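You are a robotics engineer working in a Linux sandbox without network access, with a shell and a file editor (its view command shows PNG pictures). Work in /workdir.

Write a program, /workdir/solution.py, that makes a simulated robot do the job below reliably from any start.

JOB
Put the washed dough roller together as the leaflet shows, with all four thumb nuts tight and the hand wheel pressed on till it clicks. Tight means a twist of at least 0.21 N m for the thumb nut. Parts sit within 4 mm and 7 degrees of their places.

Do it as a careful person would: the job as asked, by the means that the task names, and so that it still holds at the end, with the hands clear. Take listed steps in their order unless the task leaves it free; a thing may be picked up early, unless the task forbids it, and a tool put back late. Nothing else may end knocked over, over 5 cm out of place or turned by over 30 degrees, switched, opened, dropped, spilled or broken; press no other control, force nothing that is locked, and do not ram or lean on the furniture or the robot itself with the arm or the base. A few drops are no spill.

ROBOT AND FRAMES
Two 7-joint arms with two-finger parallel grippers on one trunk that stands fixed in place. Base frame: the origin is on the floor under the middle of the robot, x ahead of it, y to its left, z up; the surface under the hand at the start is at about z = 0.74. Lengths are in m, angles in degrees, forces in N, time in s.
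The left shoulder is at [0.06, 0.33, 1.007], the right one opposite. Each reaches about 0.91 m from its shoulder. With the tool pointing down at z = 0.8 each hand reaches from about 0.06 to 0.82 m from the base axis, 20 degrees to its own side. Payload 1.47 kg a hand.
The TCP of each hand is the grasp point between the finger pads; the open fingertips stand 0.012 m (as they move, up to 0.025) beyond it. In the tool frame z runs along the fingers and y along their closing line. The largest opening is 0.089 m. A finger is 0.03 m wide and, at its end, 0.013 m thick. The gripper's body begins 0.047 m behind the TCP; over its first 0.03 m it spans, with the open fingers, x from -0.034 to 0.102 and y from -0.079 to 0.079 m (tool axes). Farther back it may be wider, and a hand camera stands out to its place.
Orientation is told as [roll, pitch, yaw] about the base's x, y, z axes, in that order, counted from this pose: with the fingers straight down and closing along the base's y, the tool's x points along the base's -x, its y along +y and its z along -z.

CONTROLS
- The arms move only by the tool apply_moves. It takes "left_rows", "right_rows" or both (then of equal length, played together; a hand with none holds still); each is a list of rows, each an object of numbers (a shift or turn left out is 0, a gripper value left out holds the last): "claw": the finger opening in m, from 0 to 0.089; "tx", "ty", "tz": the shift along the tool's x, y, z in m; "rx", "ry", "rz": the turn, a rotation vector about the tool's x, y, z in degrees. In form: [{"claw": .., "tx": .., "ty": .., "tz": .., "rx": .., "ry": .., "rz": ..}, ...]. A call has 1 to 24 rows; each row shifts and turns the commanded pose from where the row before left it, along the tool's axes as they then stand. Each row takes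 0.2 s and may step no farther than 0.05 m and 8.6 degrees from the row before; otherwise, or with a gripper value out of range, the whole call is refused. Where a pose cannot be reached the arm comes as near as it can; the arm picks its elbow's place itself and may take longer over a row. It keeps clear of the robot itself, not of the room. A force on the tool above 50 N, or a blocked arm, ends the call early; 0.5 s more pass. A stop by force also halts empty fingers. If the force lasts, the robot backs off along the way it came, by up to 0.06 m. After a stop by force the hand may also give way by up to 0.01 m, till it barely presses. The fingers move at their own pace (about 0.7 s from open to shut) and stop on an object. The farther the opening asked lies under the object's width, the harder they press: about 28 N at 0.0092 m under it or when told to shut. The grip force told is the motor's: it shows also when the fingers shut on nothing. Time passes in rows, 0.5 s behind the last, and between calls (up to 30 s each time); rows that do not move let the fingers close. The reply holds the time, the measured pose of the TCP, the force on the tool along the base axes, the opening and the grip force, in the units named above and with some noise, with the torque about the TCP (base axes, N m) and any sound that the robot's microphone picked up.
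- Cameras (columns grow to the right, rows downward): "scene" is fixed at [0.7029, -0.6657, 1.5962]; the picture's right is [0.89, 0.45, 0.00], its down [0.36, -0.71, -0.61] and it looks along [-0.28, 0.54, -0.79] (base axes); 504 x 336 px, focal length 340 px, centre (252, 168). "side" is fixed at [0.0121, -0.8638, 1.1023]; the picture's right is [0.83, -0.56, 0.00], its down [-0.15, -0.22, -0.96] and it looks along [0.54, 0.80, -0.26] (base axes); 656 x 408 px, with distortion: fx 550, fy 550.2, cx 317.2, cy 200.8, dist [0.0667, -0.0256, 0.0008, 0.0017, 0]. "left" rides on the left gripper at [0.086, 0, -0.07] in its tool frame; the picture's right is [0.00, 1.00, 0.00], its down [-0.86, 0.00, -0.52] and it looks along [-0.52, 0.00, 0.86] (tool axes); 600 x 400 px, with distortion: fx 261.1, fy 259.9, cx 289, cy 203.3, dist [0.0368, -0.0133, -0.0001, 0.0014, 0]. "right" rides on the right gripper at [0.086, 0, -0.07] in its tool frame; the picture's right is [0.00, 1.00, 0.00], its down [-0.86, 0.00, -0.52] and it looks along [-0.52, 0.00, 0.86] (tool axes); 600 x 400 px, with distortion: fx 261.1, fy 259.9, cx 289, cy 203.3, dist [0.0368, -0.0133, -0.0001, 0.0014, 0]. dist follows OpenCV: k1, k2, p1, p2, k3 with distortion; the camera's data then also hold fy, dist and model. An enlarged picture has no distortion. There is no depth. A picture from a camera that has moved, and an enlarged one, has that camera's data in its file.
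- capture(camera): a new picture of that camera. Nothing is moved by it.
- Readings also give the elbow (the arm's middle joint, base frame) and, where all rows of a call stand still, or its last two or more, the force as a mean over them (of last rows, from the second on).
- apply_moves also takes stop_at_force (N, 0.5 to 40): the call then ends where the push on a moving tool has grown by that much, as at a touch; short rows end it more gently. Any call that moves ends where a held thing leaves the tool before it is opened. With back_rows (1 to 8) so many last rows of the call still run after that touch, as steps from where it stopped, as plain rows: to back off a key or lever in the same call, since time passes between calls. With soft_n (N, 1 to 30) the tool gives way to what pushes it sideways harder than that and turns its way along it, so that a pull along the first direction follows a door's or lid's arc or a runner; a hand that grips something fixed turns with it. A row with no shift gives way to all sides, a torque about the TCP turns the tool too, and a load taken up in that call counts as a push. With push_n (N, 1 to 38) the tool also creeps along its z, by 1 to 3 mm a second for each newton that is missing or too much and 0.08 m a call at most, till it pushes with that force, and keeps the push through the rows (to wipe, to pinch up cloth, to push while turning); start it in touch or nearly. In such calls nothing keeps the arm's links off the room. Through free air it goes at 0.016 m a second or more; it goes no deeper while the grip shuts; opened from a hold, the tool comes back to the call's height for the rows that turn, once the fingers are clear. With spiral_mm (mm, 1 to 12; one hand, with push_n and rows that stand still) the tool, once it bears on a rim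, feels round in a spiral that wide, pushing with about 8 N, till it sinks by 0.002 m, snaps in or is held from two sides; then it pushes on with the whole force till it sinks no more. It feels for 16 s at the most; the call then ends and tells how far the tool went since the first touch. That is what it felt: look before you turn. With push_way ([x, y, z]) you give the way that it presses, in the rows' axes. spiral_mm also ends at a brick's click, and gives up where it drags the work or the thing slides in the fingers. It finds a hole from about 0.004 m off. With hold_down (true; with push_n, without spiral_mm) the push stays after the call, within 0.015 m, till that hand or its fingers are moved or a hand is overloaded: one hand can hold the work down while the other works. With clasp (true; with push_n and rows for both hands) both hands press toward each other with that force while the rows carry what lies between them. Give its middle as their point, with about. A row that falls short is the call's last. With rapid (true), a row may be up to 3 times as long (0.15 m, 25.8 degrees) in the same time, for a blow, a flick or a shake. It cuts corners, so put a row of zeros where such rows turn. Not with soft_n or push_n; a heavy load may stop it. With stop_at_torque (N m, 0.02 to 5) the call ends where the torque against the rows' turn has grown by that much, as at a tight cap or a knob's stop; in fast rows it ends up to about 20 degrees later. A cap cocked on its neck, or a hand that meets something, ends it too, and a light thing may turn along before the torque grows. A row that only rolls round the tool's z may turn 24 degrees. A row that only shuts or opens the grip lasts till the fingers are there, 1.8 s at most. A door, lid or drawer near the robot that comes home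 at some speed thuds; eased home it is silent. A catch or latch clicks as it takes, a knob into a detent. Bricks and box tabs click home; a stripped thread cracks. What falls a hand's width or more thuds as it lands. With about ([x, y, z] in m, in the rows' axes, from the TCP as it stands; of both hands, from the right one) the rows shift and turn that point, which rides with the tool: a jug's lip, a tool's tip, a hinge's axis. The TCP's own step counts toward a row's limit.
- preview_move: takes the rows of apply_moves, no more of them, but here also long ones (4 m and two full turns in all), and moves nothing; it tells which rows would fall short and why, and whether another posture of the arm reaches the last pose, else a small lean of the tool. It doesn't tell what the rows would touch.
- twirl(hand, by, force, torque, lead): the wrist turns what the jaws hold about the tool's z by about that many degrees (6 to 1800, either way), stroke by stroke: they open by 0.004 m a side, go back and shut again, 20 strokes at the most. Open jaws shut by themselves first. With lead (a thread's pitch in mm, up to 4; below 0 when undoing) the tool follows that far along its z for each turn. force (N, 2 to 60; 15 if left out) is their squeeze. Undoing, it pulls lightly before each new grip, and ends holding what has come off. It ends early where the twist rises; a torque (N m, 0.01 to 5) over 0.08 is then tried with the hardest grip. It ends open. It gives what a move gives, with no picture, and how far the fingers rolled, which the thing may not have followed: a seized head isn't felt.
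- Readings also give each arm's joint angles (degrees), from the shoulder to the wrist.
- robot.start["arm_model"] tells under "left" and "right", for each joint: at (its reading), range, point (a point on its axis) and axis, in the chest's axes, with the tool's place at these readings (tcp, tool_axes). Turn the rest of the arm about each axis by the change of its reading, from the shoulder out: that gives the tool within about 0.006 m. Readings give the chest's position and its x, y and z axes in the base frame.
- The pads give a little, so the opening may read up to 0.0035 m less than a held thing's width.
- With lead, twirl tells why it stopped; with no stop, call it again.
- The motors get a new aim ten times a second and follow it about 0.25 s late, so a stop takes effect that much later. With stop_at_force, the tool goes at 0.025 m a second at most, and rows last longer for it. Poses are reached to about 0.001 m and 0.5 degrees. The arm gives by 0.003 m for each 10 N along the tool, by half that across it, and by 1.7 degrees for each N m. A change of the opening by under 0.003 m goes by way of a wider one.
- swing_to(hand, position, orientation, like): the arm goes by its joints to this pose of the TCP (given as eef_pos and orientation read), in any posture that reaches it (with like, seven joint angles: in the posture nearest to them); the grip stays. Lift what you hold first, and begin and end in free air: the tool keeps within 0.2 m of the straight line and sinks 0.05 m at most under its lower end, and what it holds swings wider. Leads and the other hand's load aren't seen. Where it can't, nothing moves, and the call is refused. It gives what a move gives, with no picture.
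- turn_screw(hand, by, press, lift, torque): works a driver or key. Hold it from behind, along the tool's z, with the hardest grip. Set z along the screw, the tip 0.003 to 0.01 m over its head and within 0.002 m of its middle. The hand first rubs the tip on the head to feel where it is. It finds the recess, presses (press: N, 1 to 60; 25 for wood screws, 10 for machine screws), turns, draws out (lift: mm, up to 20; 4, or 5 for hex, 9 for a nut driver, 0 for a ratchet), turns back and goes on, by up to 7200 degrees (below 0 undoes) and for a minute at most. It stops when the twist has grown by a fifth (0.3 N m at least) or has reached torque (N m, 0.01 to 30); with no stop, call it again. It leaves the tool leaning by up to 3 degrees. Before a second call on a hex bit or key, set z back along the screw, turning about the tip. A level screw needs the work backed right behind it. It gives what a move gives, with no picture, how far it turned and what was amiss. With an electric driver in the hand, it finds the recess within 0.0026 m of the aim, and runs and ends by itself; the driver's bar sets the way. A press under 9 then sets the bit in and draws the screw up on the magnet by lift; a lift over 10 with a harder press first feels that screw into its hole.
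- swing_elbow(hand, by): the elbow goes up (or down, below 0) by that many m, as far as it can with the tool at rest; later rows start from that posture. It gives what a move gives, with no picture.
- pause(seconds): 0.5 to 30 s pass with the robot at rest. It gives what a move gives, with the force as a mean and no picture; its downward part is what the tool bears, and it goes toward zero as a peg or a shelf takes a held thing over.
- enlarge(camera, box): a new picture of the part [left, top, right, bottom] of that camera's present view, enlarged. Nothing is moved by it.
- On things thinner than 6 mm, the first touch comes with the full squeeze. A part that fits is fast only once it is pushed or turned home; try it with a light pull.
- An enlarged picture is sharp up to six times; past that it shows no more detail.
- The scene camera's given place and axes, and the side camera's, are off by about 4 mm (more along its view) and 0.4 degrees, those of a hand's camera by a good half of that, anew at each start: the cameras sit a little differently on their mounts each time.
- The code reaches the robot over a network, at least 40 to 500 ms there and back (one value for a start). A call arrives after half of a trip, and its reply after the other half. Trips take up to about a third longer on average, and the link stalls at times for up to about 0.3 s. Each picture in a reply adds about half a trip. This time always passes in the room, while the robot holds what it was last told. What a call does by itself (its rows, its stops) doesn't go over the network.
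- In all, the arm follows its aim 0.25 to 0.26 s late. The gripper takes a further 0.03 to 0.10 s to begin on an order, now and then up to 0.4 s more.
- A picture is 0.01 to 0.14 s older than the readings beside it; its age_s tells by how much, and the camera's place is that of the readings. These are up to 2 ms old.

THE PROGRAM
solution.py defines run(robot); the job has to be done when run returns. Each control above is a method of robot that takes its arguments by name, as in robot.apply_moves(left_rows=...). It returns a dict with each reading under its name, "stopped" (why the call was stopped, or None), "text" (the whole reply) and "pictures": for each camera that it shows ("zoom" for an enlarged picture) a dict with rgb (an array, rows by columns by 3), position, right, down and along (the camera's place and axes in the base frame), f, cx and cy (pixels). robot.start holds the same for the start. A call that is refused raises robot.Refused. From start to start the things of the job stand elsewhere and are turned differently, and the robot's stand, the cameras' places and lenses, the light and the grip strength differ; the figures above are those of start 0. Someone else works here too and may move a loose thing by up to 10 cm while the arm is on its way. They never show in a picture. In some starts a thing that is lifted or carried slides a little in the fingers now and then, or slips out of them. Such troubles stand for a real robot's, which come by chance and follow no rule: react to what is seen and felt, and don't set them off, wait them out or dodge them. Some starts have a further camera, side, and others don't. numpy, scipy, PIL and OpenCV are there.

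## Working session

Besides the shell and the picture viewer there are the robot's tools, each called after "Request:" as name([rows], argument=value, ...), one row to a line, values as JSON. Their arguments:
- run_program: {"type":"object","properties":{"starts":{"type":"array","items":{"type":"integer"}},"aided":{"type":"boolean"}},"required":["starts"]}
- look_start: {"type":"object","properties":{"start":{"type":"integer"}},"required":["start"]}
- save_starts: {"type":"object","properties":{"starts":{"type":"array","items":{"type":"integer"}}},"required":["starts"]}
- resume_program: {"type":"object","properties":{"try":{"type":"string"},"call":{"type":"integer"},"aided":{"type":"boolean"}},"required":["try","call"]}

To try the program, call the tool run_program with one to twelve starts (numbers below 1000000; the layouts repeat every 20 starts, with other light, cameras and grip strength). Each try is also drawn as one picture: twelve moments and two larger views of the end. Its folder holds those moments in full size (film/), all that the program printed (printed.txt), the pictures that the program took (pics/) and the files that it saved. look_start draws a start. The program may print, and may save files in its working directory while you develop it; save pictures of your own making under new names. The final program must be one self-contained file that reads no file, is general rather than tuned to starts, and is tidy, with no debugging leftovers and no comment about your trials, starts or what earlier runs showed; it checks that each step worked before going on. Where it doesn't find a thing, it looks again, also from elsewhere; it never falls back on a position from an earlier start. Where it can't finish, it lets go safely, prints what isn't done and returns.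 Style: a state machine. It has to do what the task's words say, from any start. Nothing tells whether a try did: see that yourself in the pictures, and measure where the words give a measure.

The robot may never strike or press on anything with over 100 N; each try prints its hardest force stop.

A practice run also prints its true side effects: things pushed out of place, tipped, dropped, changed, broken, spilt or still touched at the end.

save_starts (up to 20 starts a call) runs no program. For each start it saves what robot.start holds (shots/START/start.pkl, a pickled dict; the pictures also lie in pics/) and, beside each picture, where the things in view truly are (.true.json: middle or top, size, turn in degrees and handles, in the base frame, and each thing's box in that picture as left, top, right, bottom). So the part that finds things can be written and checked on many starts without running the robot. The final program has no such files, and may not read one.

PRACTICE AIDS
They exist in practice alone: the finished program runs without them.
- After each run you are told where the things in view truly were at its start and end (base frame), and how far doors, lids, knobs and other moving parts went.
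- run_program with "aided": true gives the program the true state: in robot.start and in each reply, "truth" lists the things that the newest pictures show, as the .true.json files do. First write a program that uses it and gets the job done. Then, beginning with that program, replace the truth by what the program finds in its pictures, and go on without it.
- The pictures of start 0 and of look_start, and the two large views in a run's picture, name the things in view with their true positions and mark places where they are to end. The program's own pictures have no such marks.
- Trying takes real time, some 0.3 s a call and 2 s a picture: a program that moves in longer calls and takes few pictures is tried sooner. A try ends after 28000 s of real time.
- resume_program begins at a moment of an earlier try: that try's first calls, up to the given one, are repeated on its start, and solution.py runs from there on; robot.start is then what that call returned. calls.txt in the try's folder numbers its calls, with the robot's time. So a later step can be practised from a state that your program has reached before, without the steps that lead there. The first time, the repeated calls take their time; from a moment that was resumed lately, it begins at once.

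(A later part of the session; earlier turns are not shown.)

```bash
cd /workdir && cat src/34_find.py src/40_scene.py; cat dev/shim.py dev/rec.py dev/lg.sh dev/sub.py
```

```text
# ------------------------------------------------------------------ finding things in a set of views

class Chart:
    """A grid over a stretch of the table, onto which the views are laid at a chosen height."""

    def __init__(self, views, low, high, cell, known=()):
        self.views, self.low, self.cell = views, np.array(low), cell
        self.size = tuple(((np.array(high) - low) / cell).astype(int).tolist())
        self.masks = [255 * view.free.astype(np.uint8) for view in views]
        self.hide(known)

    def hide(self, bodies):
        """Leaves out the pixels that these (shape, pose) take up."""
        for (view, mask), (shape, at) in itertools.product(zip(self.views, self.masks), bodies):
            mask[view.covered(shape.solids, at, 1)] = 0

    def places(self, cells):
        return self.low + np.asarray(cells) * self.cell

    def blend(self, height, image_of, then=np.float32):
        """The mean over the views of image_of(view), laid onto the grid; and the weight behind it."""
        total, weight = 0, 1e-3
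        x, y = np.meshgrid(*(np.float32(self.low[k] + np.arange(self.size[k]) * self.cell) for k in (0, 1)))
        plane = np.array([[self.cell, 0, self.low[0]], [0, self.cell, self.low[1]], [0, 0, height]])
        flags = cv2.INTER_LINEAR | cv2.WARP_INVERSE_MAP
        for view, mask in zip(self.views, self.masks):
            eye = view.eye
            warp = view.matrix @ eye[:3, :3].T @ (plane - np.outer(eye[:3, 3], Z))
            over_x, over_y, over_z = eye[:3, 3].tolist()
            slant = cv2.magnitude(x - over_x, y - over_y) / max(over_z - float(height), 0.01)
            share = cv2.warpPerspective(mask, warp, self.size, flags=flags) * ramp(slant, 1.5, 0.4) / 255
            laid = cv2.warpPerspective(image_of(view), warp, self.size, flags=flags, borderMode=cv2.BORDER_REPLICATE)
            total, weight = total + np.atleast_3d(then(laid)) * share[..., None], weight + share
        return (total / np.maximum(weight, 0.25)[..., None]).squeeze(), weight

    def colour(self, colour, height):
        return self.blend(height, lambda view: view.likeness(colour))[0] / 255

    def edges(self, height):
        """The edges at that height, as the cosine and sine of twice their direction, times their strength."""
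        def directions(shade):
            by_x, by_y = (cv2.Scharr(shade, -1, dx, 1 - dx, scale=1 / 32) for dx in (1, 0))
            xx, xy, yy = (cv2.transform(product, np.ones((1, 3))) for product in (by_x ** 2, by_x * by_y, by_y ** 2))
            return np.dstack([yy - xx, -2 * xy]) / (xx + yy + 0.06 ** 2)[..., None]
        return cv2.GaussianBlur(self.blend(height, View.shade, directions)[0], (0, 0), 0.8)

    def peaks(self, scores, spacing, count, least):
        tops = np.argwhere((scores == ndimage.maximum_filter(scores, int(2 * spacing / self.cell) + 1)) & (scores > least))
        return tops[np.argsort(-scores[tuple(tops.T)])[:count]]

    def patches(self, mask, close, least_width):
        """The outlines of the mask's patches, with small gaps closed and narrow pieces left out."""
        for operation, size in ((cv2.MORPH_CLOSE, close), (cv2.MORPH_OPEN, least_width)):
            disc = cv2.getStructuringElement(cv2.MORPH_ELLIPSE, (int(size / self.cell) | 1,) * 2)
            mask = cv2.morphologyEx(mask.astype(np.uint8), operation, disc)
        outlines = cv2.findContours(mask, cv2.RETR_EXTERNAL, cv2.CHAIN_APPROX_SIMPLE)[0]
        return [outline for outline in outlines if cv2.contourArea(outline) * self.cell ** 2 > least_width ** 2 / 2]


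def filtered(image, kernel):
    return cv2.filter2D(image, -1, kernel.astype(np.float32), borderType=cv2.BORDER_CONSTANT)


def standing(shape, turned, ground):
    """The pose, over the origin, in which the shape rests on the ground."""
    return moved(turned, (ground - carry(turned, shape.corners)[:, 2].min()) * Z)


def outline_guesses(chart, shape, resting, yaws, count):
    """Poses where the shape's outline from above meets edges and has the right colour inside."""
    colour = shape.solids[0].colour
    points, tangents, _ = shape.outline(carry(inverse(resting), carry(resting, shape.middle) + Z))
    points, tangents = carry(resting, points), tangents @ resting[:3, :3].T
    level = np.abs(tangents[:, 2]) < 0.7
    heights = points[level, 2]
    height = heights[np.argmax((np.abs(heights - heights[:, None]) < 0.003).sum(1))]
    chosen = level & (np.abs(points[:, 2] - height) < 0.008)
    points, angles = points[chosen], 2 * np.arctan2(tangents[chosen, 1], tangents[chosen, 0])
    faces = [carry(resting, solid.corners) for solid in shape.solids if solid.colour == colour]
    faces = [face for face in faces if face[:, 2].max() > height - 0.008]
    edges, tint = chart.edges(height), chart.colour(colour, height)
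    half = int(np.linalg.norm(points[:, :2], axis=1).max() / chart.cell) + 2
    top, best = np.zeros_like(tint), np.zeros_like(tint)
    for yaw in yaws:
        kernels, spin = np.zeros((3, 2 * half + 1, 2 * half + 1), np.float32), turn(Z, yaw)
        column, row = (carry(spin, points)[:, :2] / chart.cell + half).round().astype(int).T
        for kernel, wave in zip(kernels, (np.cos, np.sin)):
            np.add.at(kernel, (row, column), wave(angles + 2 * np.radians(yaw)) / len(points))
        for face in faces:
            corners = (carry(spin, face)[:, :2] / chart.cell + half).round().astype(np.int32)
            cv2.fillConvexPoly(kernels[2], cv2.convexHull(corners), 1)
        met = filtered(edges[..., 0], kernels[0]) + filtered(edges[..., 1], kernels[1])
        scores = met * filtered(tint, kernels[2] / kernels[2].sum())
        best[scores > top], top = yaw, np.maximum(scores, top)
    return [shift(*chart.places((column, row))) @ turn(Z, best[row, column]) @ resting
            for row, column in chart.peaks(top, 0.02, count, 0.07)]


def patch_guesses(chart, colour, radius, heights, count):
    """The middles of patches of the colour that are about that large and stand alone, each with its score."""
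    half = int(2 * radius / chart.cell)
    distance = np.hypot(*np.mgrid[-half:half + 1, -half:half + 1]) * chart.cell / radius
    inner, outer = (part / part.sum() for part in (distance < 0.8, (distance > 1.4) & (distance < 1.9)))
    scores = []
    for height in heights:
        tint = chart.colour(colour, height)
        around = filtered(tint, outer)
        scores.append(filtered(tint, inner) - around - np.sqrt(np.abs(filtered(tint ** 2, outer) - around ** 2)))
    best, top = np.argmax(scores, 0), np.max(scores, 0)
    return [(np.r_[chart.places((column, row)), heights[best[row, column]]], top[row, column])
            for row, column in chart.peaks(top, 1.2 * radius, count, 0.12)]


def triangulated(views):
    """The places of the features that are seen in two of the views."""
    sift = cv2.SIFT_create(contrastThreshold=0.03)
    features = []
    for view in views:
        keys, looks = sift.detectAndCompute(cv2.cvtColor(view.rgb, cv2.COLOR_RGB2GRAY), view.free.astype(np.uint8))
        if len(keys) > 1:
            features.append((view.eye[:3, 3], view.rays([key.pt for key in keys]), looks))
    points = [np.zeros((0, 3))]
    for (eye, rays, looks), (other_eye, other_rays, other_looks) in itertools.combinations(features, 2):
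        pairs = np.array([(best.queryIdx, best.trainIdx) for best, second in cv2.BFMatcher().knnMatch(looks, other_looks, 2)
                          if best.distance < 0.75 * second.distance], int).reshape(-1, 2)
        first, second = rays[pairs[:, 0]], other_rays[pairs[:, 1]]
        normal = np.cross(first, second)
        sine = np.linalg.norm(normal, axis=1) + 1e-9
        depth = (np.cross(other_eye - eye, second) * normal).sum(1) / sine ** 2
        meet = (sine > 0.15) & (np.abs(normal @ (other_eye - eye)) < 0.002 * sine) & (depth > 0.1)
        points.append((eye + first * depth[:, None])[meet])
    return np.vstack(points)


def find_leaflet(views):
    """A wedge that holds the leaning leaflet, in a list; the list is empty if no such sheet shows."""
    points = triangulated(views)
    points = points[(points[:, 2] > TABLE + 0.015) & (points[:, 2] < TABLE + 0.4)]
    if len(points) < 60:
        return []
    first, second, third = points[np.random.default_rng(0).integers(len(points), size=(3, 500))]
    normals = unit(np.cross(second - first, third - first))
    on = np.abs(points @ normals.T - (normals * first).sum(1)) < 0.004
    on &= (np.abs(normals[:, 2]) < 0.9) & (np.linalg.norm(normals, axis=1) > 0.5)
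    points = points[on[:, on.sum(0).argmax()]]
    if len(points) < 60:
        return []
    middle = points.mean(0)
    normal = np.linalg.svd(points - middle, full_matrices=False)[2][2]
    across = unit(np.cross(Z, normal))
    up = np.cross(normal, across)
    sides = np.percentile((points - middle) @ across, (2, 98)) + span(0.04)
    face = [middle + side * across + (height - middle[2]) * up / up[2]
            for side in sides for height in (TABLE, np.percentile(points[:, 2], 99) + 0.06)]
    return [Solid(face + [(x + 0.02, y, TABLE) for x, y, _ in face])]


# ------------------------------------------------------------------ what is where

@dataclass(eq=False)
class Thing:
    """A part on the table; until it is `exact`, only its place is known, and that roughly."""
    kind: Kind
    at: np.ndarray
    exact: bool = True

    @property
    def body(self):
        return self.kind.shape if self.exact else self.kind.bulk, self.at

    @property
    def middle(self):
        return carry(self.at, self.kind.core)

    def surroundings(self, margin):
        return carry(self.at, box(*zip(self.kind.shape.middle - self.kind.shape.half - margin,
                                       self.kind.shape.middle + self.kind.shape.half + margin)).corners)


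class Scene:
    """The base, the parts fitted to it, the loose parts, and everything else that is on the table."""
    BASE_FREEDOM = freedom((0.004, 0.004, 0.00005), (0, 0, 2.5))

    def __init__(self):
        self.base, self.fitted, self.loose = None, [], []
        self.leaflet, self.cradles, self.blanks = [], [], []
        self.front, self.ground, self.reliefs = 0.2, Relief([]), {}

    def bodies(self, without=None):
        machine = [self.base.body] if self.base else []
        machine += [(step.kind.shape, self.base.at @ step.seat) for step in self.fitted]
        return machine + [thing.body for thing in self.loose if thing is not without]

    def relief(self, without=None):
        bodies = self.bodies(without)
        key = self.ground, *(at.tobytes() for _, at in bodies)
        if key not in self.reliefs:
            self.reliefs = {key: Relief(bodies, self.ground)}
        return self.reliefs[key]

    def read(self, views, wanted):
        """Finds the base, the wanted parts (a count for each kind) and the lie of the ground in the views."""
        self.find_base(views)
        self.loose = []
        self.leaflet = find_leaflet(views) or self.leaflet
        self.front = self.find_front(views)
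        hidden = [(Shape([solid]), UPRIGHT) for solid in self.leaflet]
        chart = self.chart(views, 0.003, self.bodies() + hidden, self.front - 0.04)
        for kind in wanted:
            if not kind.patch:
                self.find_large(chart, kind, wanted[kind])
        if not self.fitted:
            lying = [freedom(0.002, (0 if thing.kind.grips is ROLLER_GRIPS else 1, 1, 2), thing.at[:3, :3])
                     for thing in self.loose]
            calibrate([self.base, *self.loose], [self.BASE_FREEDOM, *lying], views, (0.001, 0.0005, 0.0003, 0))
        chart = self.chart(views, 0.002, self.bodies() + hidden, self.front + 0.002)
        self.map_ground(chart)
        for kind in sorted(wanted, key=lambda kind: -kind.patch):
            if kind.patch:
                self.find_small(chart, kind, wanted[kind])
        self.cradles = self.cradles or [thing.body for thing in self.loose
                                        if thing.kind in (STEEL_ROLLER, WOODEN_ROLLER, BAR, WHEEL)]

    def chart(self, views, cell, known, near):
        middle = self.base.at[1, 3]
        return Chart(views, (near, middle - 0.68), (0.90, middle + 0.66), cell, known)

    def find_base(self, views):
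        shape, found = BASE.shape, Fit(None)
        upper = [(step.kind.shape, step.seat) for step in self.fitted]
        if self.base:
            found = fit(shape, self.base.at, views, [(part, self.base.at @ seat) for part, seat in upper],
                        self.BASE_FREEDOM)
        if found.support < 0.4:
            chart = Chart(views, (0.15, -0.45), (0.85, 0.55), 0.004)
            for guess in outline_guesses(chart, shape, standing(shape, UPRIGHT, TABLE), range(0, 180, 6), 3):
                found = best_of([found, fit(shape, guess, views, [(part, guess @ seat) for part, seat in upper],
                                            self.BASE_FREEDOM)])
        if found.at is None:
            raise Trouble("the base is not to be seen")
        base = Thing(BASE, found.at)
        if not self.fitted:
            calibrate([base], [self.BASE_FREEDOM], views, (0.003, 0.002, 0.0015, 0.001, 0.0005))
            found = fit(shape, base.at, views, [], self.BASE_FREEDOM, wide=False)
        if found.support < 0.25:
            raise Trouble("the base is not to be seen")
        if self.base and self.base.at[:3, 0] @ base.at[:3, 0] < 0:
            base.at = base.at @ turn(Z, 180)
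        self.base = base

    def find_front(self, views):
        """The table's front edge: where the dark floor gives way to the light top."""
        middle = self.base.at[1, 3]
        chart = Chart(views, (0.12, middle - 0.35), (self.base.at[0, 3], middle + 0.35), 0.003)
        shade, weight = chart.blend(TABLE, View.shade)
        seen = weight > 0.25
        rises = (np.diff(shade.mean(2), axis=1) * (seen[:, 1:] & seen[:, :-1])).mean(0)
        return chart.places((ndimage.gaussian_filter1d(rises, 1).argmax() + 0.5, 0))[0]

    def find_large(self, chart, kind, count):
        rolls = kind.grips is ROLLER_GRIPS
        for rest in kind.rests:
            resting = standing(kind.shape, rest, BOARD_TOP + (0.002 if kind is BAR else -0.003))
            yaws = range(0, 360 if kind is STEEL_ROLLER or rest is not UPRIGHT else 180, 6)
            fits = []
            for guess in outline_guesses(chart, kind.shape, resting, yaws, count + 3):
                axes, lever = (guess @ inverse(rest))[:3, :3], -guess[:3, :3] @ kind.shape.middle
                loose = freedom((0.005, 0.005, 0.008), (0 if rolls else 3, 3, 3), axes, lever)
                fits.append(fit(kind.shape, guess, chart.views, self.bodies(), loose))
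            for found in sorted(fits, key=lambda found: -found.support):
                thing = Thing(kind, found.at)
                taken = any(np.linalg.norm(thing.middle - other.middle) < 0.03 for other in self.loose)
                if count and found.support > 0.34 and found.count > 100 and not taken:
                    self.loose.append(thing)
                    chart.hide([thing.body])
                    count -= 1
            if not count:
                return

    def find_small(self, chart, kind, count):
        height = kind.shape.half[2]
        guesses = patch_guesses(chart, kind.shape.solids[0].colour, kind.patch,
                                [ground + 1.2 * height for ground in (TABLE, BOARD_TOP)], count + 4)

        def promise(guess):
            return guess[1] - 0.3 * sum(np.linalg.norm((guess[0] - blank)[:2]) < 0.015 for blank in self.blanks)

        for place, _ in sorted(guesses, key=promise, reverse=True)[:count]:
            at = self.ground.rested(kind.shape, pose(place - kind.core))
            self.loose.append(Thing(kind, at, exact=False))
            chart.hide([self.loose[-1].body])

    def map_ground(self, chart):
        """Maps the boards and the clutter; the room to the left of the boards is unknown and kept out of."""
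        wood, weight = chart.blend(BOARD_TOP, lambda view: view.likeness(WOOD))
        boards = [cv2.boxPoints(cv2.minAreaRect(outline)) for outline in chart.patches(wood > 128, 0.07, 0.09)]
        odd = (weight > 0.25) & (wood / 255 + chart.colour(PLAIN, TABLE) + chart.colour(BLACK, TABLE) < 0.4)
        odd = cv2.fillPoly(odd.astype(np.uint8), [board.astype(np.int32) for board in boards], 0) if boards else odd
        clutter = [prism(chart.places(cv2.approxPolyDP(cv2.convexHull(outline), 1.5, True)[:, 0]), TABLE + 0.055)
                   for outline in chart.patches(odd, 0.02, 0.05)]
        boards = [prism(chart.places(board), BOARD_TOP) for board in boards]
        left = max([self.base.at[1, 3] + 0.40] + [board.corners[:, 1].max() for board in boards]) + 0.16
        beyond = box((0, 1.1), (left, left + 0.3), (TABLE, TABLE + 0.6))
        self.ground = Relief([(Shape([*boards, *clutter, *self.leaflet, beyond]), UPRIGHT)])
        chart.hide([(Shape([solid]), UPRIGHT) for solid in clutter])

    def orient(self, thing, views):
        """Finds out from close views how a small part lies."""
        shape, core, blockers, found = thing.kind.shape, thing.kind.core, self.bodies(thing), Fit(thing.at)
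        ground = self.relief(thing)
        for batch, degrees in zip(thing.kind.orientations, ((8, 8, 13), 15)):
            rough = []
            for turned in batch:
                start = moved(turned, thing.middle - carry(turned, core))
                start = moved(start, np.clip(ground.lift(carry(start, shape.points)), -0.006, 0.006) * Z)
                loose = freedom(0.0045, degrees, lever=-turned[:3, :3] @ core)
                rough.append(search(shape, start, views, [], loose, most=110, draws=600))
            for start in sorted(rough, key=lambda each: -each.support)[:6]:
                loose = freedom(0.0015, 6, lever=-start.at[:3, :3] @ core)
                found = best_of([found, fit(shape, start.at, views, blockers, loose)])
            if found.support > 0.55:
                break
        return found

    def clearings(self, arms, radius):
        """The flattest open places: one for each arm and one for both."""
        relief, stride = Relief(self.cradles, self.relief()), 5
        heights = relief.heights[::stride, ::stride] * relief.UNIT + TABLE
        places = relief.LOW + np.dstack(np.mgrid[:heights.shape[0], :heights.shape[1]][::-1]) * stride * relief.CELL
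        room = sum(ndimage.distance_transform_edt((np.abs(heights - level) < 0.001) & (places[..., 0] > self.front))
                   for level in (TABLE, BOARD_TOP)) * stride * relief.CELL
        awkward = [np.maximum(np.abs(np.linalg.norm(places - arm.shoulder[:2], axis=2) - 0.45) - 0.12, 0) for arm in arms]
        far = np.linalg.norm(places - self.base.at[:2, 3], axis=2)
        scores = np.minimum(room, radius + 0.015) + 0.3 * np.minimum(room, radius + 0.05) - 0.03 * far
        return [places.reshape(-1, 2)[np.argmax(scores - 0.4 * cost)] for cost in (sum(awkward), *awkward)]


# ================= dev shim (logging only) =================
import pickle as _pk, time as _tm, sys as _sys, traceback as _tb, resource as _rs
np.set_printoptions(suppress=True, precision=1, linewidth=200)
_KINDS = (BASE, FRAME, STEEL_ROLLER, WOODEN_ROLLER, GAP_BLOCK, TOP_BLOCK, FEED_TABLE, BAR, NUT, WHEEL)
_S = dict(t=0.0, truth=[], n=0, t0=_tm.time(), job=None, pic=0)
_log = open('log.txt', 'w'); _rec = open('rec.pkl', 'wb')
def _L(*a):
    print(f"{_S['t']:7.1f} {_tm.time()-_S['t0']:5.0f} #{_S['n']}", *a, file=_log, flush=True)
def _name(shape):
    for k in _KINDS:
        if k.shape is shape: return k.name
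        if 'bulk' in k.__dict__ and k.bulk is shape: return 'bulk:' + k.name
def _vid(v):
    if not hasattr(v, 'vid'):
        v.vid = _S['pic'] = _S['pic'] + 1
        _pk.dump(('view', v.vid, dict(png=cv2.imencode('.png', v.rgb, [cv2.IMWRITE_PNG_COMPRESSION, 1])[1].tobytes(), focal=v.focal, centre=v.centre, tool=v.tool, mount=v.camera.mount,
                 cast=v.camera.cast, side=v.camera.arm.side, opening=2 * abs(v.hand[0].solids[0].corners[:, 1]).min())), _rec)
    return v.vid
def _err(name, at):
    k = [k for k in _KINDS if k.name == name][0]
    ts = [t for t in _S['truth'] if t['name'] == ('roller base' if k is BASE else name)]
    if not ts: return ''
    c = carry(at, k.shape.middle); t = min(ts, key=lambda t: np.linalg.norm(c - t['centre']))
    if np.linalg.norm(c - t['centre']) > .03: return 'err -'
    return f"err {1000*(c-t['centre'])} yaw {(heading(at)-t['yaw']+45)%90-45:.1f} tilt {np.degrees(np.arccos(np.clip(at[2,2],-1,1))):.1f}/{t['tilt']}"
class _Proxy:
    def __init__(s, r): s._r = r; s.Refused = r.Refused; s.start = r.start
    def __getattr__(s, name):
        f = getattr(s._r, name)
        def call(**kw):
            _S['n'] += 1
            try: r = f(**kw)
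            except s.Refused as e:
                _L('   REFUSED', name, e, kw); raise
            _S['t'] = r.get('time_s', _S['t'])
            if r.get('truth') is not None and r.get('pictures'): _S['truth'] = r['truth']
            h = 'left' if 'left_rows' in kw or kw.get('hand') == 'left' else 'right'
            if name == 'preview_move':
                if 'fall short' in r['text']: _L('   preview', r['text'][:300])
            elif 'time_s' in r:
                rows = kw.get(h + '_rows', []); opts = {k: v for k, v in kw.items() if 'rows' not in k}
                extra = [l for l in r['text'].split('\n') if not l.startswith(('time_s', 'left_', 'right_', 'chest', 'left joints', 'right joints', 'truth'))]
                _L(f"     {h[0]} {len(rows)}r {opts or ''} p{np.array(r[h+'_eef_pos'])*1000} o{np.array(r[h+'_orientation'])} F{np.array(r.get(h+'_mean force', r[h+'_wrist_force']))} T{r[h+'_ft_torque']} w{r[h+'_width']*1000:.1f} e{np.array(r[h+'_elbow'])*100}", *extra, 'KEY heard' if r.get('heard') else '')
            if r.get('pictures') and name not in ('capture', 'enlarge'): _L('   (pictures in reply)', list(r['pictures']))
            return r
        return call
_fit = fit
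def fit(shape, start, views, blockers, loose, wide=True):
    found = _fit(shape, start, views, blockers, loose, wide)
    who = _sys._getframe(1).f_code.co_name
    if who not in ('orient', 'find_large'):
        ids = [_vid(v) for v in views]
        _pk.dump(('fit', who, _S['n'], _name(shape), start, ids, [(_name(s), a) for s, a in blockers], loose, wide, (found.at, found.support, found.count), _S['truth']), _rec); _rec.flush()
        tw = twist_between(start, found.at)
        _L(f"  fit {who} {_name(shape)} v{ids if len(ids)<5 else len(ids)} sup {found.support:.2f} n {found.count} d{1000*(carry(found.at,shape.middle)-carry(start,shape.middle))} r{np.degrees(tw[3:])}", _err(_name(shape), found.at))
    return found
_orient = Scene.orient
def _o(self, thing, views):
    t0 = _tm.process_time(); found = _orient(self, thing, views); ids = [_vid(v) for v in views]
    _pk.dump(('orient', _S['n'], thing.kind.name, thing.at, thing.exact, ids, [(_name(s), a) for s, a in self.bodies(thing)], (found.at, found.support, found.count), _S['truth']), _rec); _rec.flush()
    _L(f"  orient {thing.kind.name} v{ids} sup {found.support:.2f} n {found.count} d{1000*(carry(found.at,thing.kind.core)-thing.middle)} z{found.at[2,:3]*10}", _err(thing.kind.name, found.at), f'{_tm.process_time()-t0:.1f}s')
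    return found
Scene.orient = _o
_read = Scene.read
def _r(self, views, wanted):
    _pk.dump(('survey', _S['n'], [_vid(v) for v in views], {k.name: n for k, n in wanted.items()}, self.base and self.base.at, [LEAFLET.index(s) for s in self.fitted]), _rec); _rec.flush()
    _read(self, views, wanted)
    _pk.dump(('ground', cv2.imencode('.png', self.ground.heights.view(np.uint16))[1].tobytes(), self.front), _rec)
    _L('  scene', [(t.kind.name, (t.middle * 1000).round().astype(int).tolist()) for t in [self.base] + self.loose], 'front', self.front)
Scene.read = _r
def _wrap(name):
    f = getattr(Assembly, name)
    def g(self):
        _L(name.upper(), self.part and self.part.kind.name); t0 = _tm.process_time()
        try: r = f(self)
        except Exception as e:
            _L('TROUBLE', name, repr(e)); raise
        if name == 'plan':
            p = self.plan_made
            _L(f"  plan {p.arm.side} cost {p.cost:.1f} grip p{p.grip.at[:3,3]*1000} z{p.grip.at[:3,2]} w{p.grip.width} open {p.pick.opening:.3f} pick {p.pick.cost:.1f} goal {p.goal.step.seat[:3,3]*1000 if p.goal.step else ('RELAY', p.goal.at[:3,3]*1000)} {_tm.process_time()-t0:.1f}s")
        if name == 'choose' and globals().get('STOP_AFTER', 99) <= len(self.scene.fitted): return State.FINISH
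        return r
    setattr(Assembly, name, g)
for _s in State:
    if _s is not State.END: _wrap(_s.name.lower())
def run(robot):
    try: Assembly(_Proxy(robot)).run()
    except Exception:
        _L(_tb.format_exc()); print(_tb.format_exc()[-900:])
    print(f"sim {_S['t']:.0f} s, real {_tm.time()-_S['t0']:.0f} s, cpu {_tm.process_time():.0f} s, {_S['n']} calls, {_rs.getrusage(0).ru_maxrss//1000} MB")
    _log.close(); _rec.close()
"""load rec.pkl of a run"""
exec(open('/workdir/dev/off.py').read())
class Rec:
    def __init__(s,run):
        s.run=run; s.raw={}; s.events=[]; s.cache={}
        f=open(f'/workdir/runs/{run}/rec.pkl','rb')
        while True:
            try: e=pickle.load(f)
            except Exception: break
            if e[0]=='view': s.raw[e[1]]=e[2]
            else: s.events.append(e)
    def view(s,i):
        d=s.raw[i]; v=View.__new__(View)
        v.camera=type('Cam',(),dict(mount=d['mount'],cast=d['cast'],side=d['side']))()
        v.rgb=cv2.imdecode(np.frombuffer(d['png'],np.uint8),1); v.focal=d['focal']; v.centre=d['centre']; v.tool=d['tool']
        v.size=np.array(v.rgb.shape[1::-1]); v.matrix=np.vstack([np.c_[np.diag(v.focal),v.centre],Z]); v.hand=hand_at(d['opening']),v.tool; v.likenesses={}
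        return v
    def fits(s,who=None,name=None):
        for e in s.events:
            if e[0]=='fit' and who in(None,e[1]) and (name is None or e[3] in name):
                yield types.SimpleNamespace(who=e[1],n=e[2],kind=KINDS[e[3]],start=e[4],ids=e[5],blockers=bodies_of(e[6]),loose=e[7],wide=e[8],at=e[9][0],support=e[9][1],count=e[9][2],truth=e[10])
    def orients(s):
        for e in s.events:
            if e[0]=='orient': yield types.SimpleNamespace(n=e[1],kind=KINDS[e[2]],start=e[3],exact=e[4],ids=e[5],blockers=bodies_of(e[6]),at=e[7][0],support=e[7][1],count=e[7][2],truth=e[8])
def bodies_of(l): return [(KINDS[n[5:]].bulk if n.startswith('bulk:') else KINDS[n].shape,a) for n,a in l]
def crop(v,shape,at,blockers=(),size=440,pad=.25,marks=True):
    px=v.project(carry(at,shape.corners)); lo,hi=px.min(0),px.max(0); lo=np.maximum(lo,0); hi=np.minimum(hi,v.size); c=(lo+hi)/2; h=max((hi-lo).max()*(.5+pad),10); k=size/(2*h)
    M=np.array([[k,0,size/2-k*c[0]],[0,k,size/2-k*c[1]]]); im=cv2.warpAffine(v.rgb,M,(size,size),flags=cv2.INTER_CUBIC)
    m=Marks(v,shape,at,list(blockers),.002,2000)
    if m.count>=8 and marks:
        pl,w=m.match(np.zeros(m.count),0)
        for u,ww in zip(m.pixels@M[:,:2].T+M[:,2],w/np.maximum(m.weights,.01)): cv2.circle(im,(int(u[0]*16),int(u[1]*16)),20,(0,255,255) if ww>.3 else (255,0,255),-1,cv2.LINE_AA,4)
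    return im
def truth_err(kind,at,truth):
    ts=[t for t in truth if KINDS.get(t['name']) is kind]; c=carry(at,kind.shape.middle)
    d=min([c-t['centre'] for t in ts],key=np.linalg.norm,default=np.ones(3))
    return d*1000 if np.linalg.norm(d)<.03 else np.full(3,np.nan)
#!/bin/bash
# lg.sh run from to : log lines between call numbers
awk -v a=$2 -v b=$3 '{n=substr($3,2)+0; if(n>=a&&n<=b) print}' /workdir/runs/$1/log.txt | sed -e 's/^ *\([0-9]*\)\.[0-9] *[0-9]* /\1 /' -e 's/  */ /g' -e "s/{'stop_at_force': \([0-9]*\)}/sf\1/" -e "s/{'stop_at_torque': \([0-9.]*\)}/st\1/" -e 's/\[ /[/g' | sed -e "s/hardest press.*stops so far: [0-9]*//" | cut -c1-${W:-200}
def sub(path,*pairs):
    path='/workdir/src/'+path; s=open(path).read()
    for a,b in zip(pairs[::2],pairs[1::2]):
        assert s.count(a)==1,(path,s.count(a),a)
        s=s.replace(a,b)
    open(path,'w').write(s)
def between(path,a,b,new):
    path='/workdir/src/'+path; s=open(path).read()
    i=s.index(a); j=s.index(b,i+1) if b else len(s)
    open(path,'w').write(s[:i]+new+s[j:])
```

```bash
cd /workdir && ls runs | tail -12; for r in 018_start0 018_start4 018_start10 018_start19; do echo == $r; grep -n "TROUBLE" runs/$r/log.txt | cut -c1-190; done
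```

```text
011_start0
012_start0
013_start0
014_start0
015_start0
016_start0
017_start0
017_start11
018_start0
018_start10
018_start19
018_start4
== 018_start0
657: 1200.1  2300 #515 TROUBLE carry Trouble('the right hand did not get there (out of reach)')
701: 1301.7  2455 #559 TROUBLE carry Trouble('the right hand did not get there (out of reach)')
745: 1411.5  2641 #603 TROUBLE carry Trouble('the right hand did not get there (out of reach)')
805: 1558.4  2890 #669 TROUBLE carry Trouble('the right hand did not get there (out of reach)')
831: 1620.2  2993 #697 TROUBLE survey Trouble('the left hand did not get there (stopped in row 7 (left hand): the arm was blocked (forearm on something outside); the commanded pose is now th
836: 1624.1  2998 #699 TROUBLE survey Trouble('the left hand did not get there (stopped in row 2 (left hand): the arm was blocked (forearm on something outside); the commanded pose is now th
841: 1628.2  3003 #701 TROUBLE survey Trouble('the left hand did not get there (stopped in row 3 (left hand): the arm was blocked (forearm on something outside); the commanded pose is now th
878: 1707.9  3144 #736 TROUBLE carry Trouble('the hand wheel cannot be brought home in this grip')
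963: 1915.2  3533 #812 TROUBLE check Trouble('the hand wheel is not in its seat')
968: 1921.3  3539 #814 TROUBLE finish Trouble('the left hand did not get there (stopped in row 5 (left hand): the arm was blocked (forearm on something outside); the commanded pose is now th
== 018_start4
423:  735.9  1168 #323 TROUBLE pick Dropped('the top bar has left the fingers')
688: 1318.8  2359 #554 TROUBLE pick Trouble('the fingers did not close on the thumb nut as they should')
== 018_start10
623:  978.8  1737 #488 TROUBLE tighten Trouble('the right hand did not get there (out of reach)')
810: 1244.3  2426 #644 TROUBLE insert Trouble('the thumb nut met something on the way to its seat')
877: 1354.0  2657 #704 TROUBLE insert Trouble('the thumb nut met something on the way to its seat')
928: 1453.4  2827 #752 TROUBLE insert Trouble('the thumb nut met something on the way to its seat')
944: 1487.4  2893 #767 TROUBLE survey Trouble('the right hand did not get there (stopped in row 5 (left hand): the arm was blocked (upper arm on something outside); the commanded pose is now
955: 1513.6  2935 #780 TROUBLE survey Trouble('the left hand did not get there (stopped in row 3 (left hand): the arm was blocked; the commanded pose is now the measured one)')
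960: 1515.3  2937 #782 TROUBLE survey Trouble('the left hand did not get there (stopped in row 2 (left hand): the arm was blocked (upper arm on something outside); the commanded pose is now 
966: 1522.0  2948 #786 TROUBLE survey Trouble('the left hand did not get there (stopped in row 9 (left hand): the arm was blocked (forearm on something outside); the commanded pose is now th
1013: 1607.1  3094 #830 TROUBLE insert Trouble('the thumb nut met something on the way to its seat')
1055: 1698.2  3250 #873 TROUBLE pick Trouble('the right hand did not get there (stopped in row 1 (left hand): the arm was blocked; the commanded pose is now the measured one)')
== 018_start19
554:  879.6  1469 #422 TROUBLE tighten Trouble('the nut is not on its rod')
655: 1045.0  1787 #507 TROUBLE tighten Trouble('the nut is not on its rod')
813: 1404.5  2777 #651 TROUBLE choose Trouble('there is no good look at the thumb nut')
835: 1471.6  2909 #678 TROUBLE choose Trouble('the thumb nut is not where it was seen')
856: 1525.4  3039 #702 TROUBLE plan Trouble('there is no way to bring the thumb nut to its seat')
879: 1597.9  3200 #729 TROUBLE plan Trouble('there is no way to bring the thumb nut to its seat')
902: 1673.6  3370 #756 TROUBLE plan Trouble('there is no way to bring the thumb nut to its seat')
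924: 1739.2  3513 #781 TROUBLE plan Trouble('there is no way to bring the thumb nut to its seat')
947: 1811.5  3654 #808 TROUBLE plan Trouble('there is no way to bring the thumb nut to its seat')
970: 1888.7  3775 #835 TROUBLE plan Trouble('there is no way to bring the thumb nut to its seat')
992: 1954.7  3918 #860 TROUBLE plan Trouble('there is no way to bring the thumb nut to its seat')
```

```bash
cd /workdir && W=190 dev/lg.sh 018_start4 308 326; echo ....; W=190 dev/lg.sh 018_start4 540 556
```

```text
707 #308 l 1r p[401.4 88. 904.6] o[-0.2 0.2 -176.5] F[-0.1 0. -0.2] T[0.0, -0.01, -0.02] w29.1 e[8.7 32. 130.4] 
709 #309 l 6r p[402. 88. 925.6] o[-0.1 0.2 -176.5] F[-0.1 0.3 -0.2] T[0.03, 0.01, -0.02] w29.1 e[7.7 32.5 130.5] 
711 #310 l 3r p[401.7 88.1 934.8] o[-0.1 0.2 -176.5] F[-0.1 0.1 0. ] T[0.0, 0.05, 0.01] w29.1 e[7.7 32.6 130.6] 
711 #310 CHECK top bar
714 #311 l 8r p[345.3 86.3 1098.1] o[0.3 0. -175.4] F[-0.6 -0.1 0.5] T[0.0, -0.01, -0.01] w29.1 e[2.8 37. 129.8] 
718 #313 l 12r p[266.7 110.4 1072.4] o[-0.1 -0.1 105.1] F[-0.1 -0. -0.1] T[-0.01, -0.03, 0.0] w29.1 e[1.2 45.4 127.3] 
718 #314 fit check top bar v[66, 67] sup 0.74 n 354 d[-0.3 -0. 0.6] r[-0.4 -0. -0.1] err [0.1 0.1 0.2] yaw -0.5 tilt 0.4/0
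718 #314 CHOOSE top bar
718 #314 PLAN top bar
718 #315 plan left cost 0.5 grip p[0. 0. 22.] z[0. 0. -1.] w0.02 open 0.038 pick 0.5 goal [85. 0. 142.] 0.1s
718 #315 PICK top bar
723 #316 l 13r p[565.2 240.8 836.3] o[-5. 0.2 96.7] F[0.3 -0.2 -0.3] T[-0.01, 0.0, 0.01] w38.4 e[17.3 24.6 126.9] 
723 #317 fit pick top bar v[68] sup 0.76 n 168 d[0.4 0.2 -0. ] r[0.3 0.1 -0.2] err [0.3 0.1 -0.2] yaw -0.3 tilt 5.2/0
723 #317 fit pick top bar v[68] sup 0.76 n 168 d[-0. 0. -0.] r[0. 0. 0.] err [0.3 0.1 -0.3] yaw -0.3 tilt 5.2/0
727 #318 l 8r sf5 p[570.8 246.4 791.6] o[-5.5 0.1 96.7] F[0. 0.2 0.1] T[-0.02, 0.02, -0.02] w38.4 e[19.8 23.1 124.9] 
729 #319 l 6r sf5 p[572.2 244.8 782.6] o[-5.5 0.1 96.7] F[-0.1 -0.1 -0.4] T[0.02, 0.02, -0.02] w38.4 e[20.2 22.8 124.5] 
730 #320 l 3r p[571.9 244.7 782.6] o[-4.9 -0.3 96.7] F[-0.3 0.2 -0. ] T[0.02, 0.0, -0.03] w38.4 e[20.6 22.9 124.5] 
732 #321 l 3r p[571.7 245.2 782.6] o[-4.9 -0.2 96.7] F[0.1 -0.5 0. ] T[0.02, -0.01, 0.01] w38.4 e[20.4 23. 124.5] 
733 #322 l 1r p[571.2 244.8 782.4] o[-5. 0.2 96.7] F[0.1 -0.1 -0.3] T[0.03, -0.02, 0.0] w20.5 e[20.6 22.8 124.8] 
735 #323 l 6r p[570.3 246. 807.4] o[-5. 0.2 96.7] F[0.2 0.3 0.2] T[0.0, 0.0, -0.01] w0.0 e[19.1 23.6 126. ] stopped in row 6 (left hand): the held thing left the tool; the commanded pose is 
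735 #323 TROUBLE pick Dropped('the top bar has left the fingers')
735 #323 RECOVER top bar
739 #324 l 14r p[572. 245.5 1010.2] o[-5. 0.2 96.7] F[-0.2 -0.1 0. ] T[0.01, 0.0, -0.01] w0.0 e[12.8 30.1 129.4] 
739 #324 SURVEY top bar
741 #325 l 5r p[607.2 296.2 1048.8] o[-0.1 -7.9 80. ] F[-0.3 0.2 0.2] T[0.03, -0.02, 0.02] w88.6 e[17.3 27.1 127.4] 
....
1291 #540 l 6r p[547.7 22.4 1061.7] o[-0.2 0.1 -132.4] F[0.8 -0.1 -0.2] T[-0.02, -0.05, 0.04] w45.2 e[20.2 26.5 125.9] 
1291 #541 fit check thumb nut v[99, 100] sup 0.61 n 168 d[0.7 0. 0.9] r[-1.4 -0.6 -0.3] err [1. -0.5 1. ] yaw 26.4 tilt 1.6/0
1291 #541 CHOOSE thumb nut
1297 #542 l 18r p[254.4 426.1 1080.3] o[0. 0.2 99.9] F[-0.7 0.6 -0.1] T[-0.01, 0.01, -0.01] w45.2 e[-15.2 40.9 120.3] 
1299 #543 r 6r p[329. -467.7 972.9] o[0. 0.2 -117. ] F[0.7 0.3 -0.3] T[-0.01, 0.01, -0.01] w39.1 e[-9.9 -46.6 122.3] 
1303 #545 r 13r p[266.6 -528.4 948. ] o[0. -0.1 162.9] F[-0.2 -0.1 0. ] T[-0.01, -0.01, 0.03] w39.1 e[-12.9 -37. 123.9] 
1303 #546 orient thumb nut v[101, 102] sup 0.55 n 168 d[-2.3 -1.2 0.1] z[-0.1 0.1 10. ] err - 1.6s
1303 #546 PLAN thumb nut
1303 #547 plan right cost 0.1 grip p[0. 0. 28.2] z[0. 0. -1.] w0.03 open 0.048 pick 0.1 goal [85. 36. 147.] 0.1s
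1303 #547 PICK thumb nut
1308 #548 r 8r p[354. -421.1 831.3] o[0.8 0.6 129.1] F[-0.1 -0.2 -0.4] T[-0.01, -0.04, -0.02] w48.5 e[1.2 -36.4 129.6] 
1308 #549 fit pick thumb nut v[103, 101, 102] sup 0.58 n 254 d[0.1 0.2 0.2] r[-0.2 0.2 -0.2] err -
1308 #549 fit pick thumb nut v[103] sup 0.73 n 86 d[-0.1 0.5 -0.3] r[0.7 -0.3 0. ] err -
1312 #550 r 8r sf5 p[354.8 -421.7 786.1] o[1.1 0.9 128.7] F[0.1 -0.1 -0.3] T[-0.01, 0.01, -0.01] w48.5 e[6.6 -35.7 130.3] 
1314 #551 r 6r sf5 p[353.7 -419.7 776.4] o[1.1 0.9 128.7] F[0.2 -0.6 -0.3] T[-0.01, -0.02, -0.02] w48.5 e[7.6 -35.2 130.5] 
1315 #552 r 3r p[354.5 -421.7 777.5] o[1. 0.4 128.7] F[-0.3 -0.1 -0.3] T[0.0, 0.03, 0.02] w48.5 e[7.7 -35.5 130.3] 
1317 #553 r 1r p[354.4 -421.6 777.5] o[1. 0.4 128.7] F[-0.1 -0.1 -0.2] T[0.0, -0.02, 0.0] w0.0 e[7.7 -35.5 130.3] 
1318 #554 r 1r p[354.4 -421.6 777.5] o[1. 0.4 128.7] F[-0. -0. -0.1] T[0.01, -0.01, -0.01] w47.6 e[7.7 -35.5 130.3] 
1318 #554 TROUBLE pick Trouble('the fingers did not close on the thumb nut as they should')
1318 #554 RECOVER thumb nut
1322 #555 r 14r p[354.1 -420.6 1011.3] o[1. 0.4 128.7] F[-0.1 0.1 0.4] T[0.03, 0.02, 0.02] w47.6 e[-6.7 -37.8 127.3] 
1322 #555 SURVEY thumb nut
1327 #556 r 19r p[445.2 -413.1 1053.6] o[0. 0.1 -99.8] F[-0.2 -0.1 -0.2] T[-0.03, 0.0, 0.01] w89.2 e[1.9 -43.5 128.4] 
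```

```bash
cd /workdir && grep -n "scene \[" runs/018_start4/log.txt | cut -c1-700 | sed -e "s/'//g"; W=170 dev/lg.sh 018_start4 348 356 | grep -v "^[0-9]* #[0-9]* [lr] "; W=170 dev/lg.sh 018_start4 578 592 | grep -v "^[0-9]* #[0-9]* [lr] "; ls runs/018_start4; tail -5 runs/018_start4/calls.txt
```

```text
18:   52.5   122 #22   scene [(base, [408, 4, 746]), (side frame, [510, -190, 811]), (side frame, [510, -260, 811]), (steel roller, [333, 281, 769]), (feed table, [494, 230, 762]), (feed table, [707, 349, 754]), (wooden roller, [406, 300, 768]), (top bar, [555, 395, 760]), (top bar, [573, 245, 761]), (hand wheel, [512, -352, 775]), (thumb nut, [292, 56, 747]), (thumb nut, [590, -390, 752]), (thumb nut, [357, -420, 756]), (thumb nut, [284, -110, 747]), (gap block, [520, -32, 756]), (gap block, [532, -110, 756]), (top block, [424, -242, 762]), (top block, [420, -164, 762])] front 0.2505
439:  782.8  1247 #345   scene [(base, [408, 3, 746]), (top bar, [572, 244, 761]), (hand wheel, [512, -351, 775]), (thumb nut, [292, 57, 747]), (thumb nut, [284, -111, 747]), (thumb nut, [590, -391, 752]), (thumb nut, [357, -421, 756])] front 0.2505
704: 1370.4  2433 #576   scene [(base, [408, 4, 746]), (hand wheel, [514, -350, 775]), (thumb nut, [400, -368, 756])] front 0.2505
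798 #349 fit pick top bar v[79] sup 0.80 n 168 d[-0. 1.2 -0.5] r[-0.1 -0. 0. ] err [-0.1 0.1 -0.2] yaw -0.3 tilt 0.5/0
798 #349 fit pick top bar v[79] sup 0.81 n 168 d[-0. 0. -0.1] r[-0. -0. -0.] err [-0.1 0.1 -0.3] yaw -0.3 tilt 0.5/0
809 #354 CARRY top bar
814 #356 fit measure top bar v[80] sup 0.74 n 153 d[0.1 -0.2 -0.1] r[-0. 0.1 -0. ] err [-0.2 -0. -1. ] yaw -0.2 tilt 0.2/0
814 #356 fit measure top bar v[80] sup 0.75 n 152 d[0.1 -0.2 -0.1] r[-0. 0.1 -0. ] err [-0.2 -0. -1. ] yaw -0.2 tilt 0.1/0
814 #356 fit measure base v[80] sup 0.69 n 37 d[0.2 0.2 -0. ] r[0. 0. -0.1] err [-0. -0.4 -0.4] yaw -0.4 tilt 0.0/0
814 #356 INSERT top bar
1385 #581 orient thumb nut v[114, 115] sup 0.51 n 166 d[-0.8 -2.3 0.5] z[0.1 -0.2 10. ] err - 1.7s
1385 #581 PLAN thumb nut
1385 #582 plan right cost 0.1 grip p[0. 0. 28.2] z[0. 0. -1.] w0.03 open 0.048 pick 0.1 goal [85. 36. 147.] 0.1s
1385 #582 PICK thumb nut
1390 #584 fit pick thumb nut v[116, 114, 115] sup 0.56 n 252 d[0.2 0.2 -0.4] r[0.2 -0.2 -0.9] err -
1390 #584 fit pick thumb nut v[116] sup 0.70 n 86 d[0. 0.3 -0.4] r[0.8 -0.3 -0. ] err -
1401 #589 CARRY thumb nut
1406 #591 fit measure thumb nut v[117] sup 0.58 n 73 d[-1.8 -1.1 1.7] r[-1.3 1.9 -0. ] err -
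1406 #591 fit measure thumb nut v[117] sup 0.62 n 73 d[-2.6 -1.7 1. ] r[-2.7 3.9 -0. ] err -
1406 #591 fit measure base v[117] sup 0.66 n 37 d[-0.1 0.1 -0. ] r[0. 0. 0.] err [-0.1 -0.2 -0.4] yaw -0.3 tilt 0.0/0
calls.txt
film
film.png
log.txt
pics
printed.txt
rec.pkl
solution.py
663 1585.6 s apply_moves
664 1585.9 s enlarge
665 1588.4 s apply_moves
666 1588.8 s enlarge
667 1592.8 s apply_moves
```

```bash
cd /workdir && W=210 dev/lg.sh 018_start10 466 490
```

```text
944 #467 r 8r p[397.3 -98.1 1082. ] o[0.2 0.1 -114. ] F[-0.3 -0.2 -0.3] T[0.0, -0.01, 0.0] w43.9 e[29.6 -45.6 113.7] 
944 #468 fit check thumb nut v[88, 89] sup 0.57 n 166 d[0.1 -0. 0.4] r[-1.4 1.3 -0.3] err -
944 #468 CHOOSE thumb nut
947 #469 r 6r p[446.5 -108.4 964.3] o[-0.1 0.1 -105.6] F[0.3 -0.1 -0.4] T[0.02, 0.02, -0.02] w43.9 e[30.8 -48.3 106.8] 
950 #471 r 13r p[390. -178.2 938.8] o[-0.1 0.1 174.6] F[0. -0.1 -0.4] T[0.0, -0.01, -0.02] w43.9 e[23.6 -56.2 108. ] 
950 #472 orient thumb nut v[90, 91] sup 0.55 n 169 d[-0.5 -4.4 0.4] z[-0. -0.2 10. ] err - 0.8s
950 #472 PLAN thumb nut
950 #473 plan right cost 1.8 grip p[3.8 0. 30.8] z[-0.2 0. -1. ] w0.03 open 0.048 pick 0.3 goal [-85. -36. 147.] 1.3s
950 #473 PICK thumb nut
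955 #474 r 8r p[455.2 -57.2 826.4] o[1.5 9.9 -168.6] F[0.5 0.1 -0.4] T[0.0, -0.03, -0.02] w48.3 e[31.3 -47. 106.5] 
955 #475 fit pick thumb nut v[92, 90, 91] sup 0.56 n 234 d[0. 0.1 -0.1] r[-0.1 -0.3 -0.1] err -
955 #475 fit pick thumb nut v[92] sup 0.65 n 67 d[-0.3 -0.1 -0.4] r[0.4 -1. 0. ] err -
958 #476 r 8r sf5 p[455.7 -61.8 778.4] o[1.5 10.3 -168.6] F[-0.1 -0. -0.2] T[-0.01, -0.02, -0.03] w48.3 e[31.3 -48.3 104.1] 
960 #477 r 5r sf5 p[456.3 -59.2 771.2] o[1.5 10.3 -168.6] F[0.3 -0.2 -0.1] T[0.03, -0.01, 0.03] w48.3 e[31.7 -47.3 104. ] 
961 #478 r 3r p[456.7 -60.2 771.3] o[1.5 10.3 -168.6] F[-0.3 -0.3 -0.1] T[0.03, 0.0, -0.01] w48.3 e[32.1 -47.6 104.1] 
962 #479 r 1r p[457. -60.2 771.3] o[1.6 9.9 -168.6] F[-0. 0.1 0.1] T[-0.01, 0.01, -0.01] w29.7 e[32. -47.4 103.8] 
964 #480 r 6r p[457. -61.4 796.3] o[1.6 9.9 -168.6] F[0.1 -0. 0.1] T[-0.02, 0.01, -0.02] w29.7 e[31.5 -47.4 105. ] 
964 #480 CARRY thumb nut
967 #481 r 13r p[539.8 73.8 947.2] o[0. 10.1 -136. ] F[-0. 0.2 -0.1] T[-0.02, -0.03, 0.03] w29.7 e[34.3 -33.7 108.9] 
967 #482 fit measure thumb nut v[93] sup 0.65 n 85 d[-1.1 -1. -1.5] r[-0. 0. 0.] err -
967 #482 fit measure thumb nut v[93] sup 0.67 n 85 d[-2. -2. -3.4] r[-1. 1.1 0. ] err -
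967 #482 fit measure base v[93] sup 0.63 n 50 d[-0.3 -0.2 0. ] r[0. 0. 0.] err [-0.3 -0.7 -0.4] yaw 0.3 tilt 0.0/0
967 #482 INSERT thumb nut
969 #483 r 4r sf5 p[539.4 73.7 938.6] o[0. 10.1 -135.5] F[0.2 -0.1 -0.5] T[0.02, -0.01, -0.06] w29.7 e[34.4 -33.9 108.8] 
971 #484 r 10r sf5 p[538.8 73.3 925.9] o[0.1 10.1 -135.5] F[-0.4 0.3 1.4] T[0.02, -0.03, 0.0] w29.1 e[34.6 -34.4 108.6] stopped in row 9 (right hand): the force on the tool changed by as much as was asked; the 
971 #484 TIGHTEN thumb nut
972 #485 r 1r p[538.8 73.3 925.8] o[0.1 10.1 -135.5] F[-0.2 0.1 0. ] T[0.0, 0.0, 0.0] w39.1 e[34.6 -34.4 108.6] 
974 #486 r 6r p[538.4 73.3 945.6] o[0.1 10.1 -135.5] F[0.1 0.1 0.1] T[0.02, 0.0, 0.03] w39.1 e[34.4 -33.7 109.3] 
975 #487 r 3r p[538.4 73. 955.8] o[0.1 10.1 -135.5] F[-0.3 -0.2 0.3] T[0.01, -0.01, -0.04] w39.1 e[34.4 -33.8 109.7] 
978 #488 r 18r p[541.2 74.4 953.9] o[2.3 -0.5 -37. ] F[0.6 0. 1.1] T[-0.01, 0.02, -0.02] w44.2 e[32.6 -29.8 113.7] right hand out of reach, approached as far as the arm can: row 13 (row 13: joint 1 at its end (
978 #488 TROUBLE tighten Trouble('the right hand did not get there (out of reach)')
978 #488 RECOVER thumb nut
979 #489 r 6r p[541.6 73.2 959.2] o[2.4 -0.4 -37.1] F[-0.7 -0.1 1.4] T[-0.01, 0.0, -0.01] w44.2 e[32.5 -29.8 113.8] right hand out of reach, approached as far as the arm can: row 1 (row 1: joint 1 at its end (1
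979 #489 SURVEY thumb nut
982 #490 r 12r p[607.4 -303.6 1047. ] o[0.1 -7.8 -80.1] F[0. -0.4 -0.2] T[-0.01, -0.01, 0.01] w88.8 e[24. -47.1 119.6] 
```

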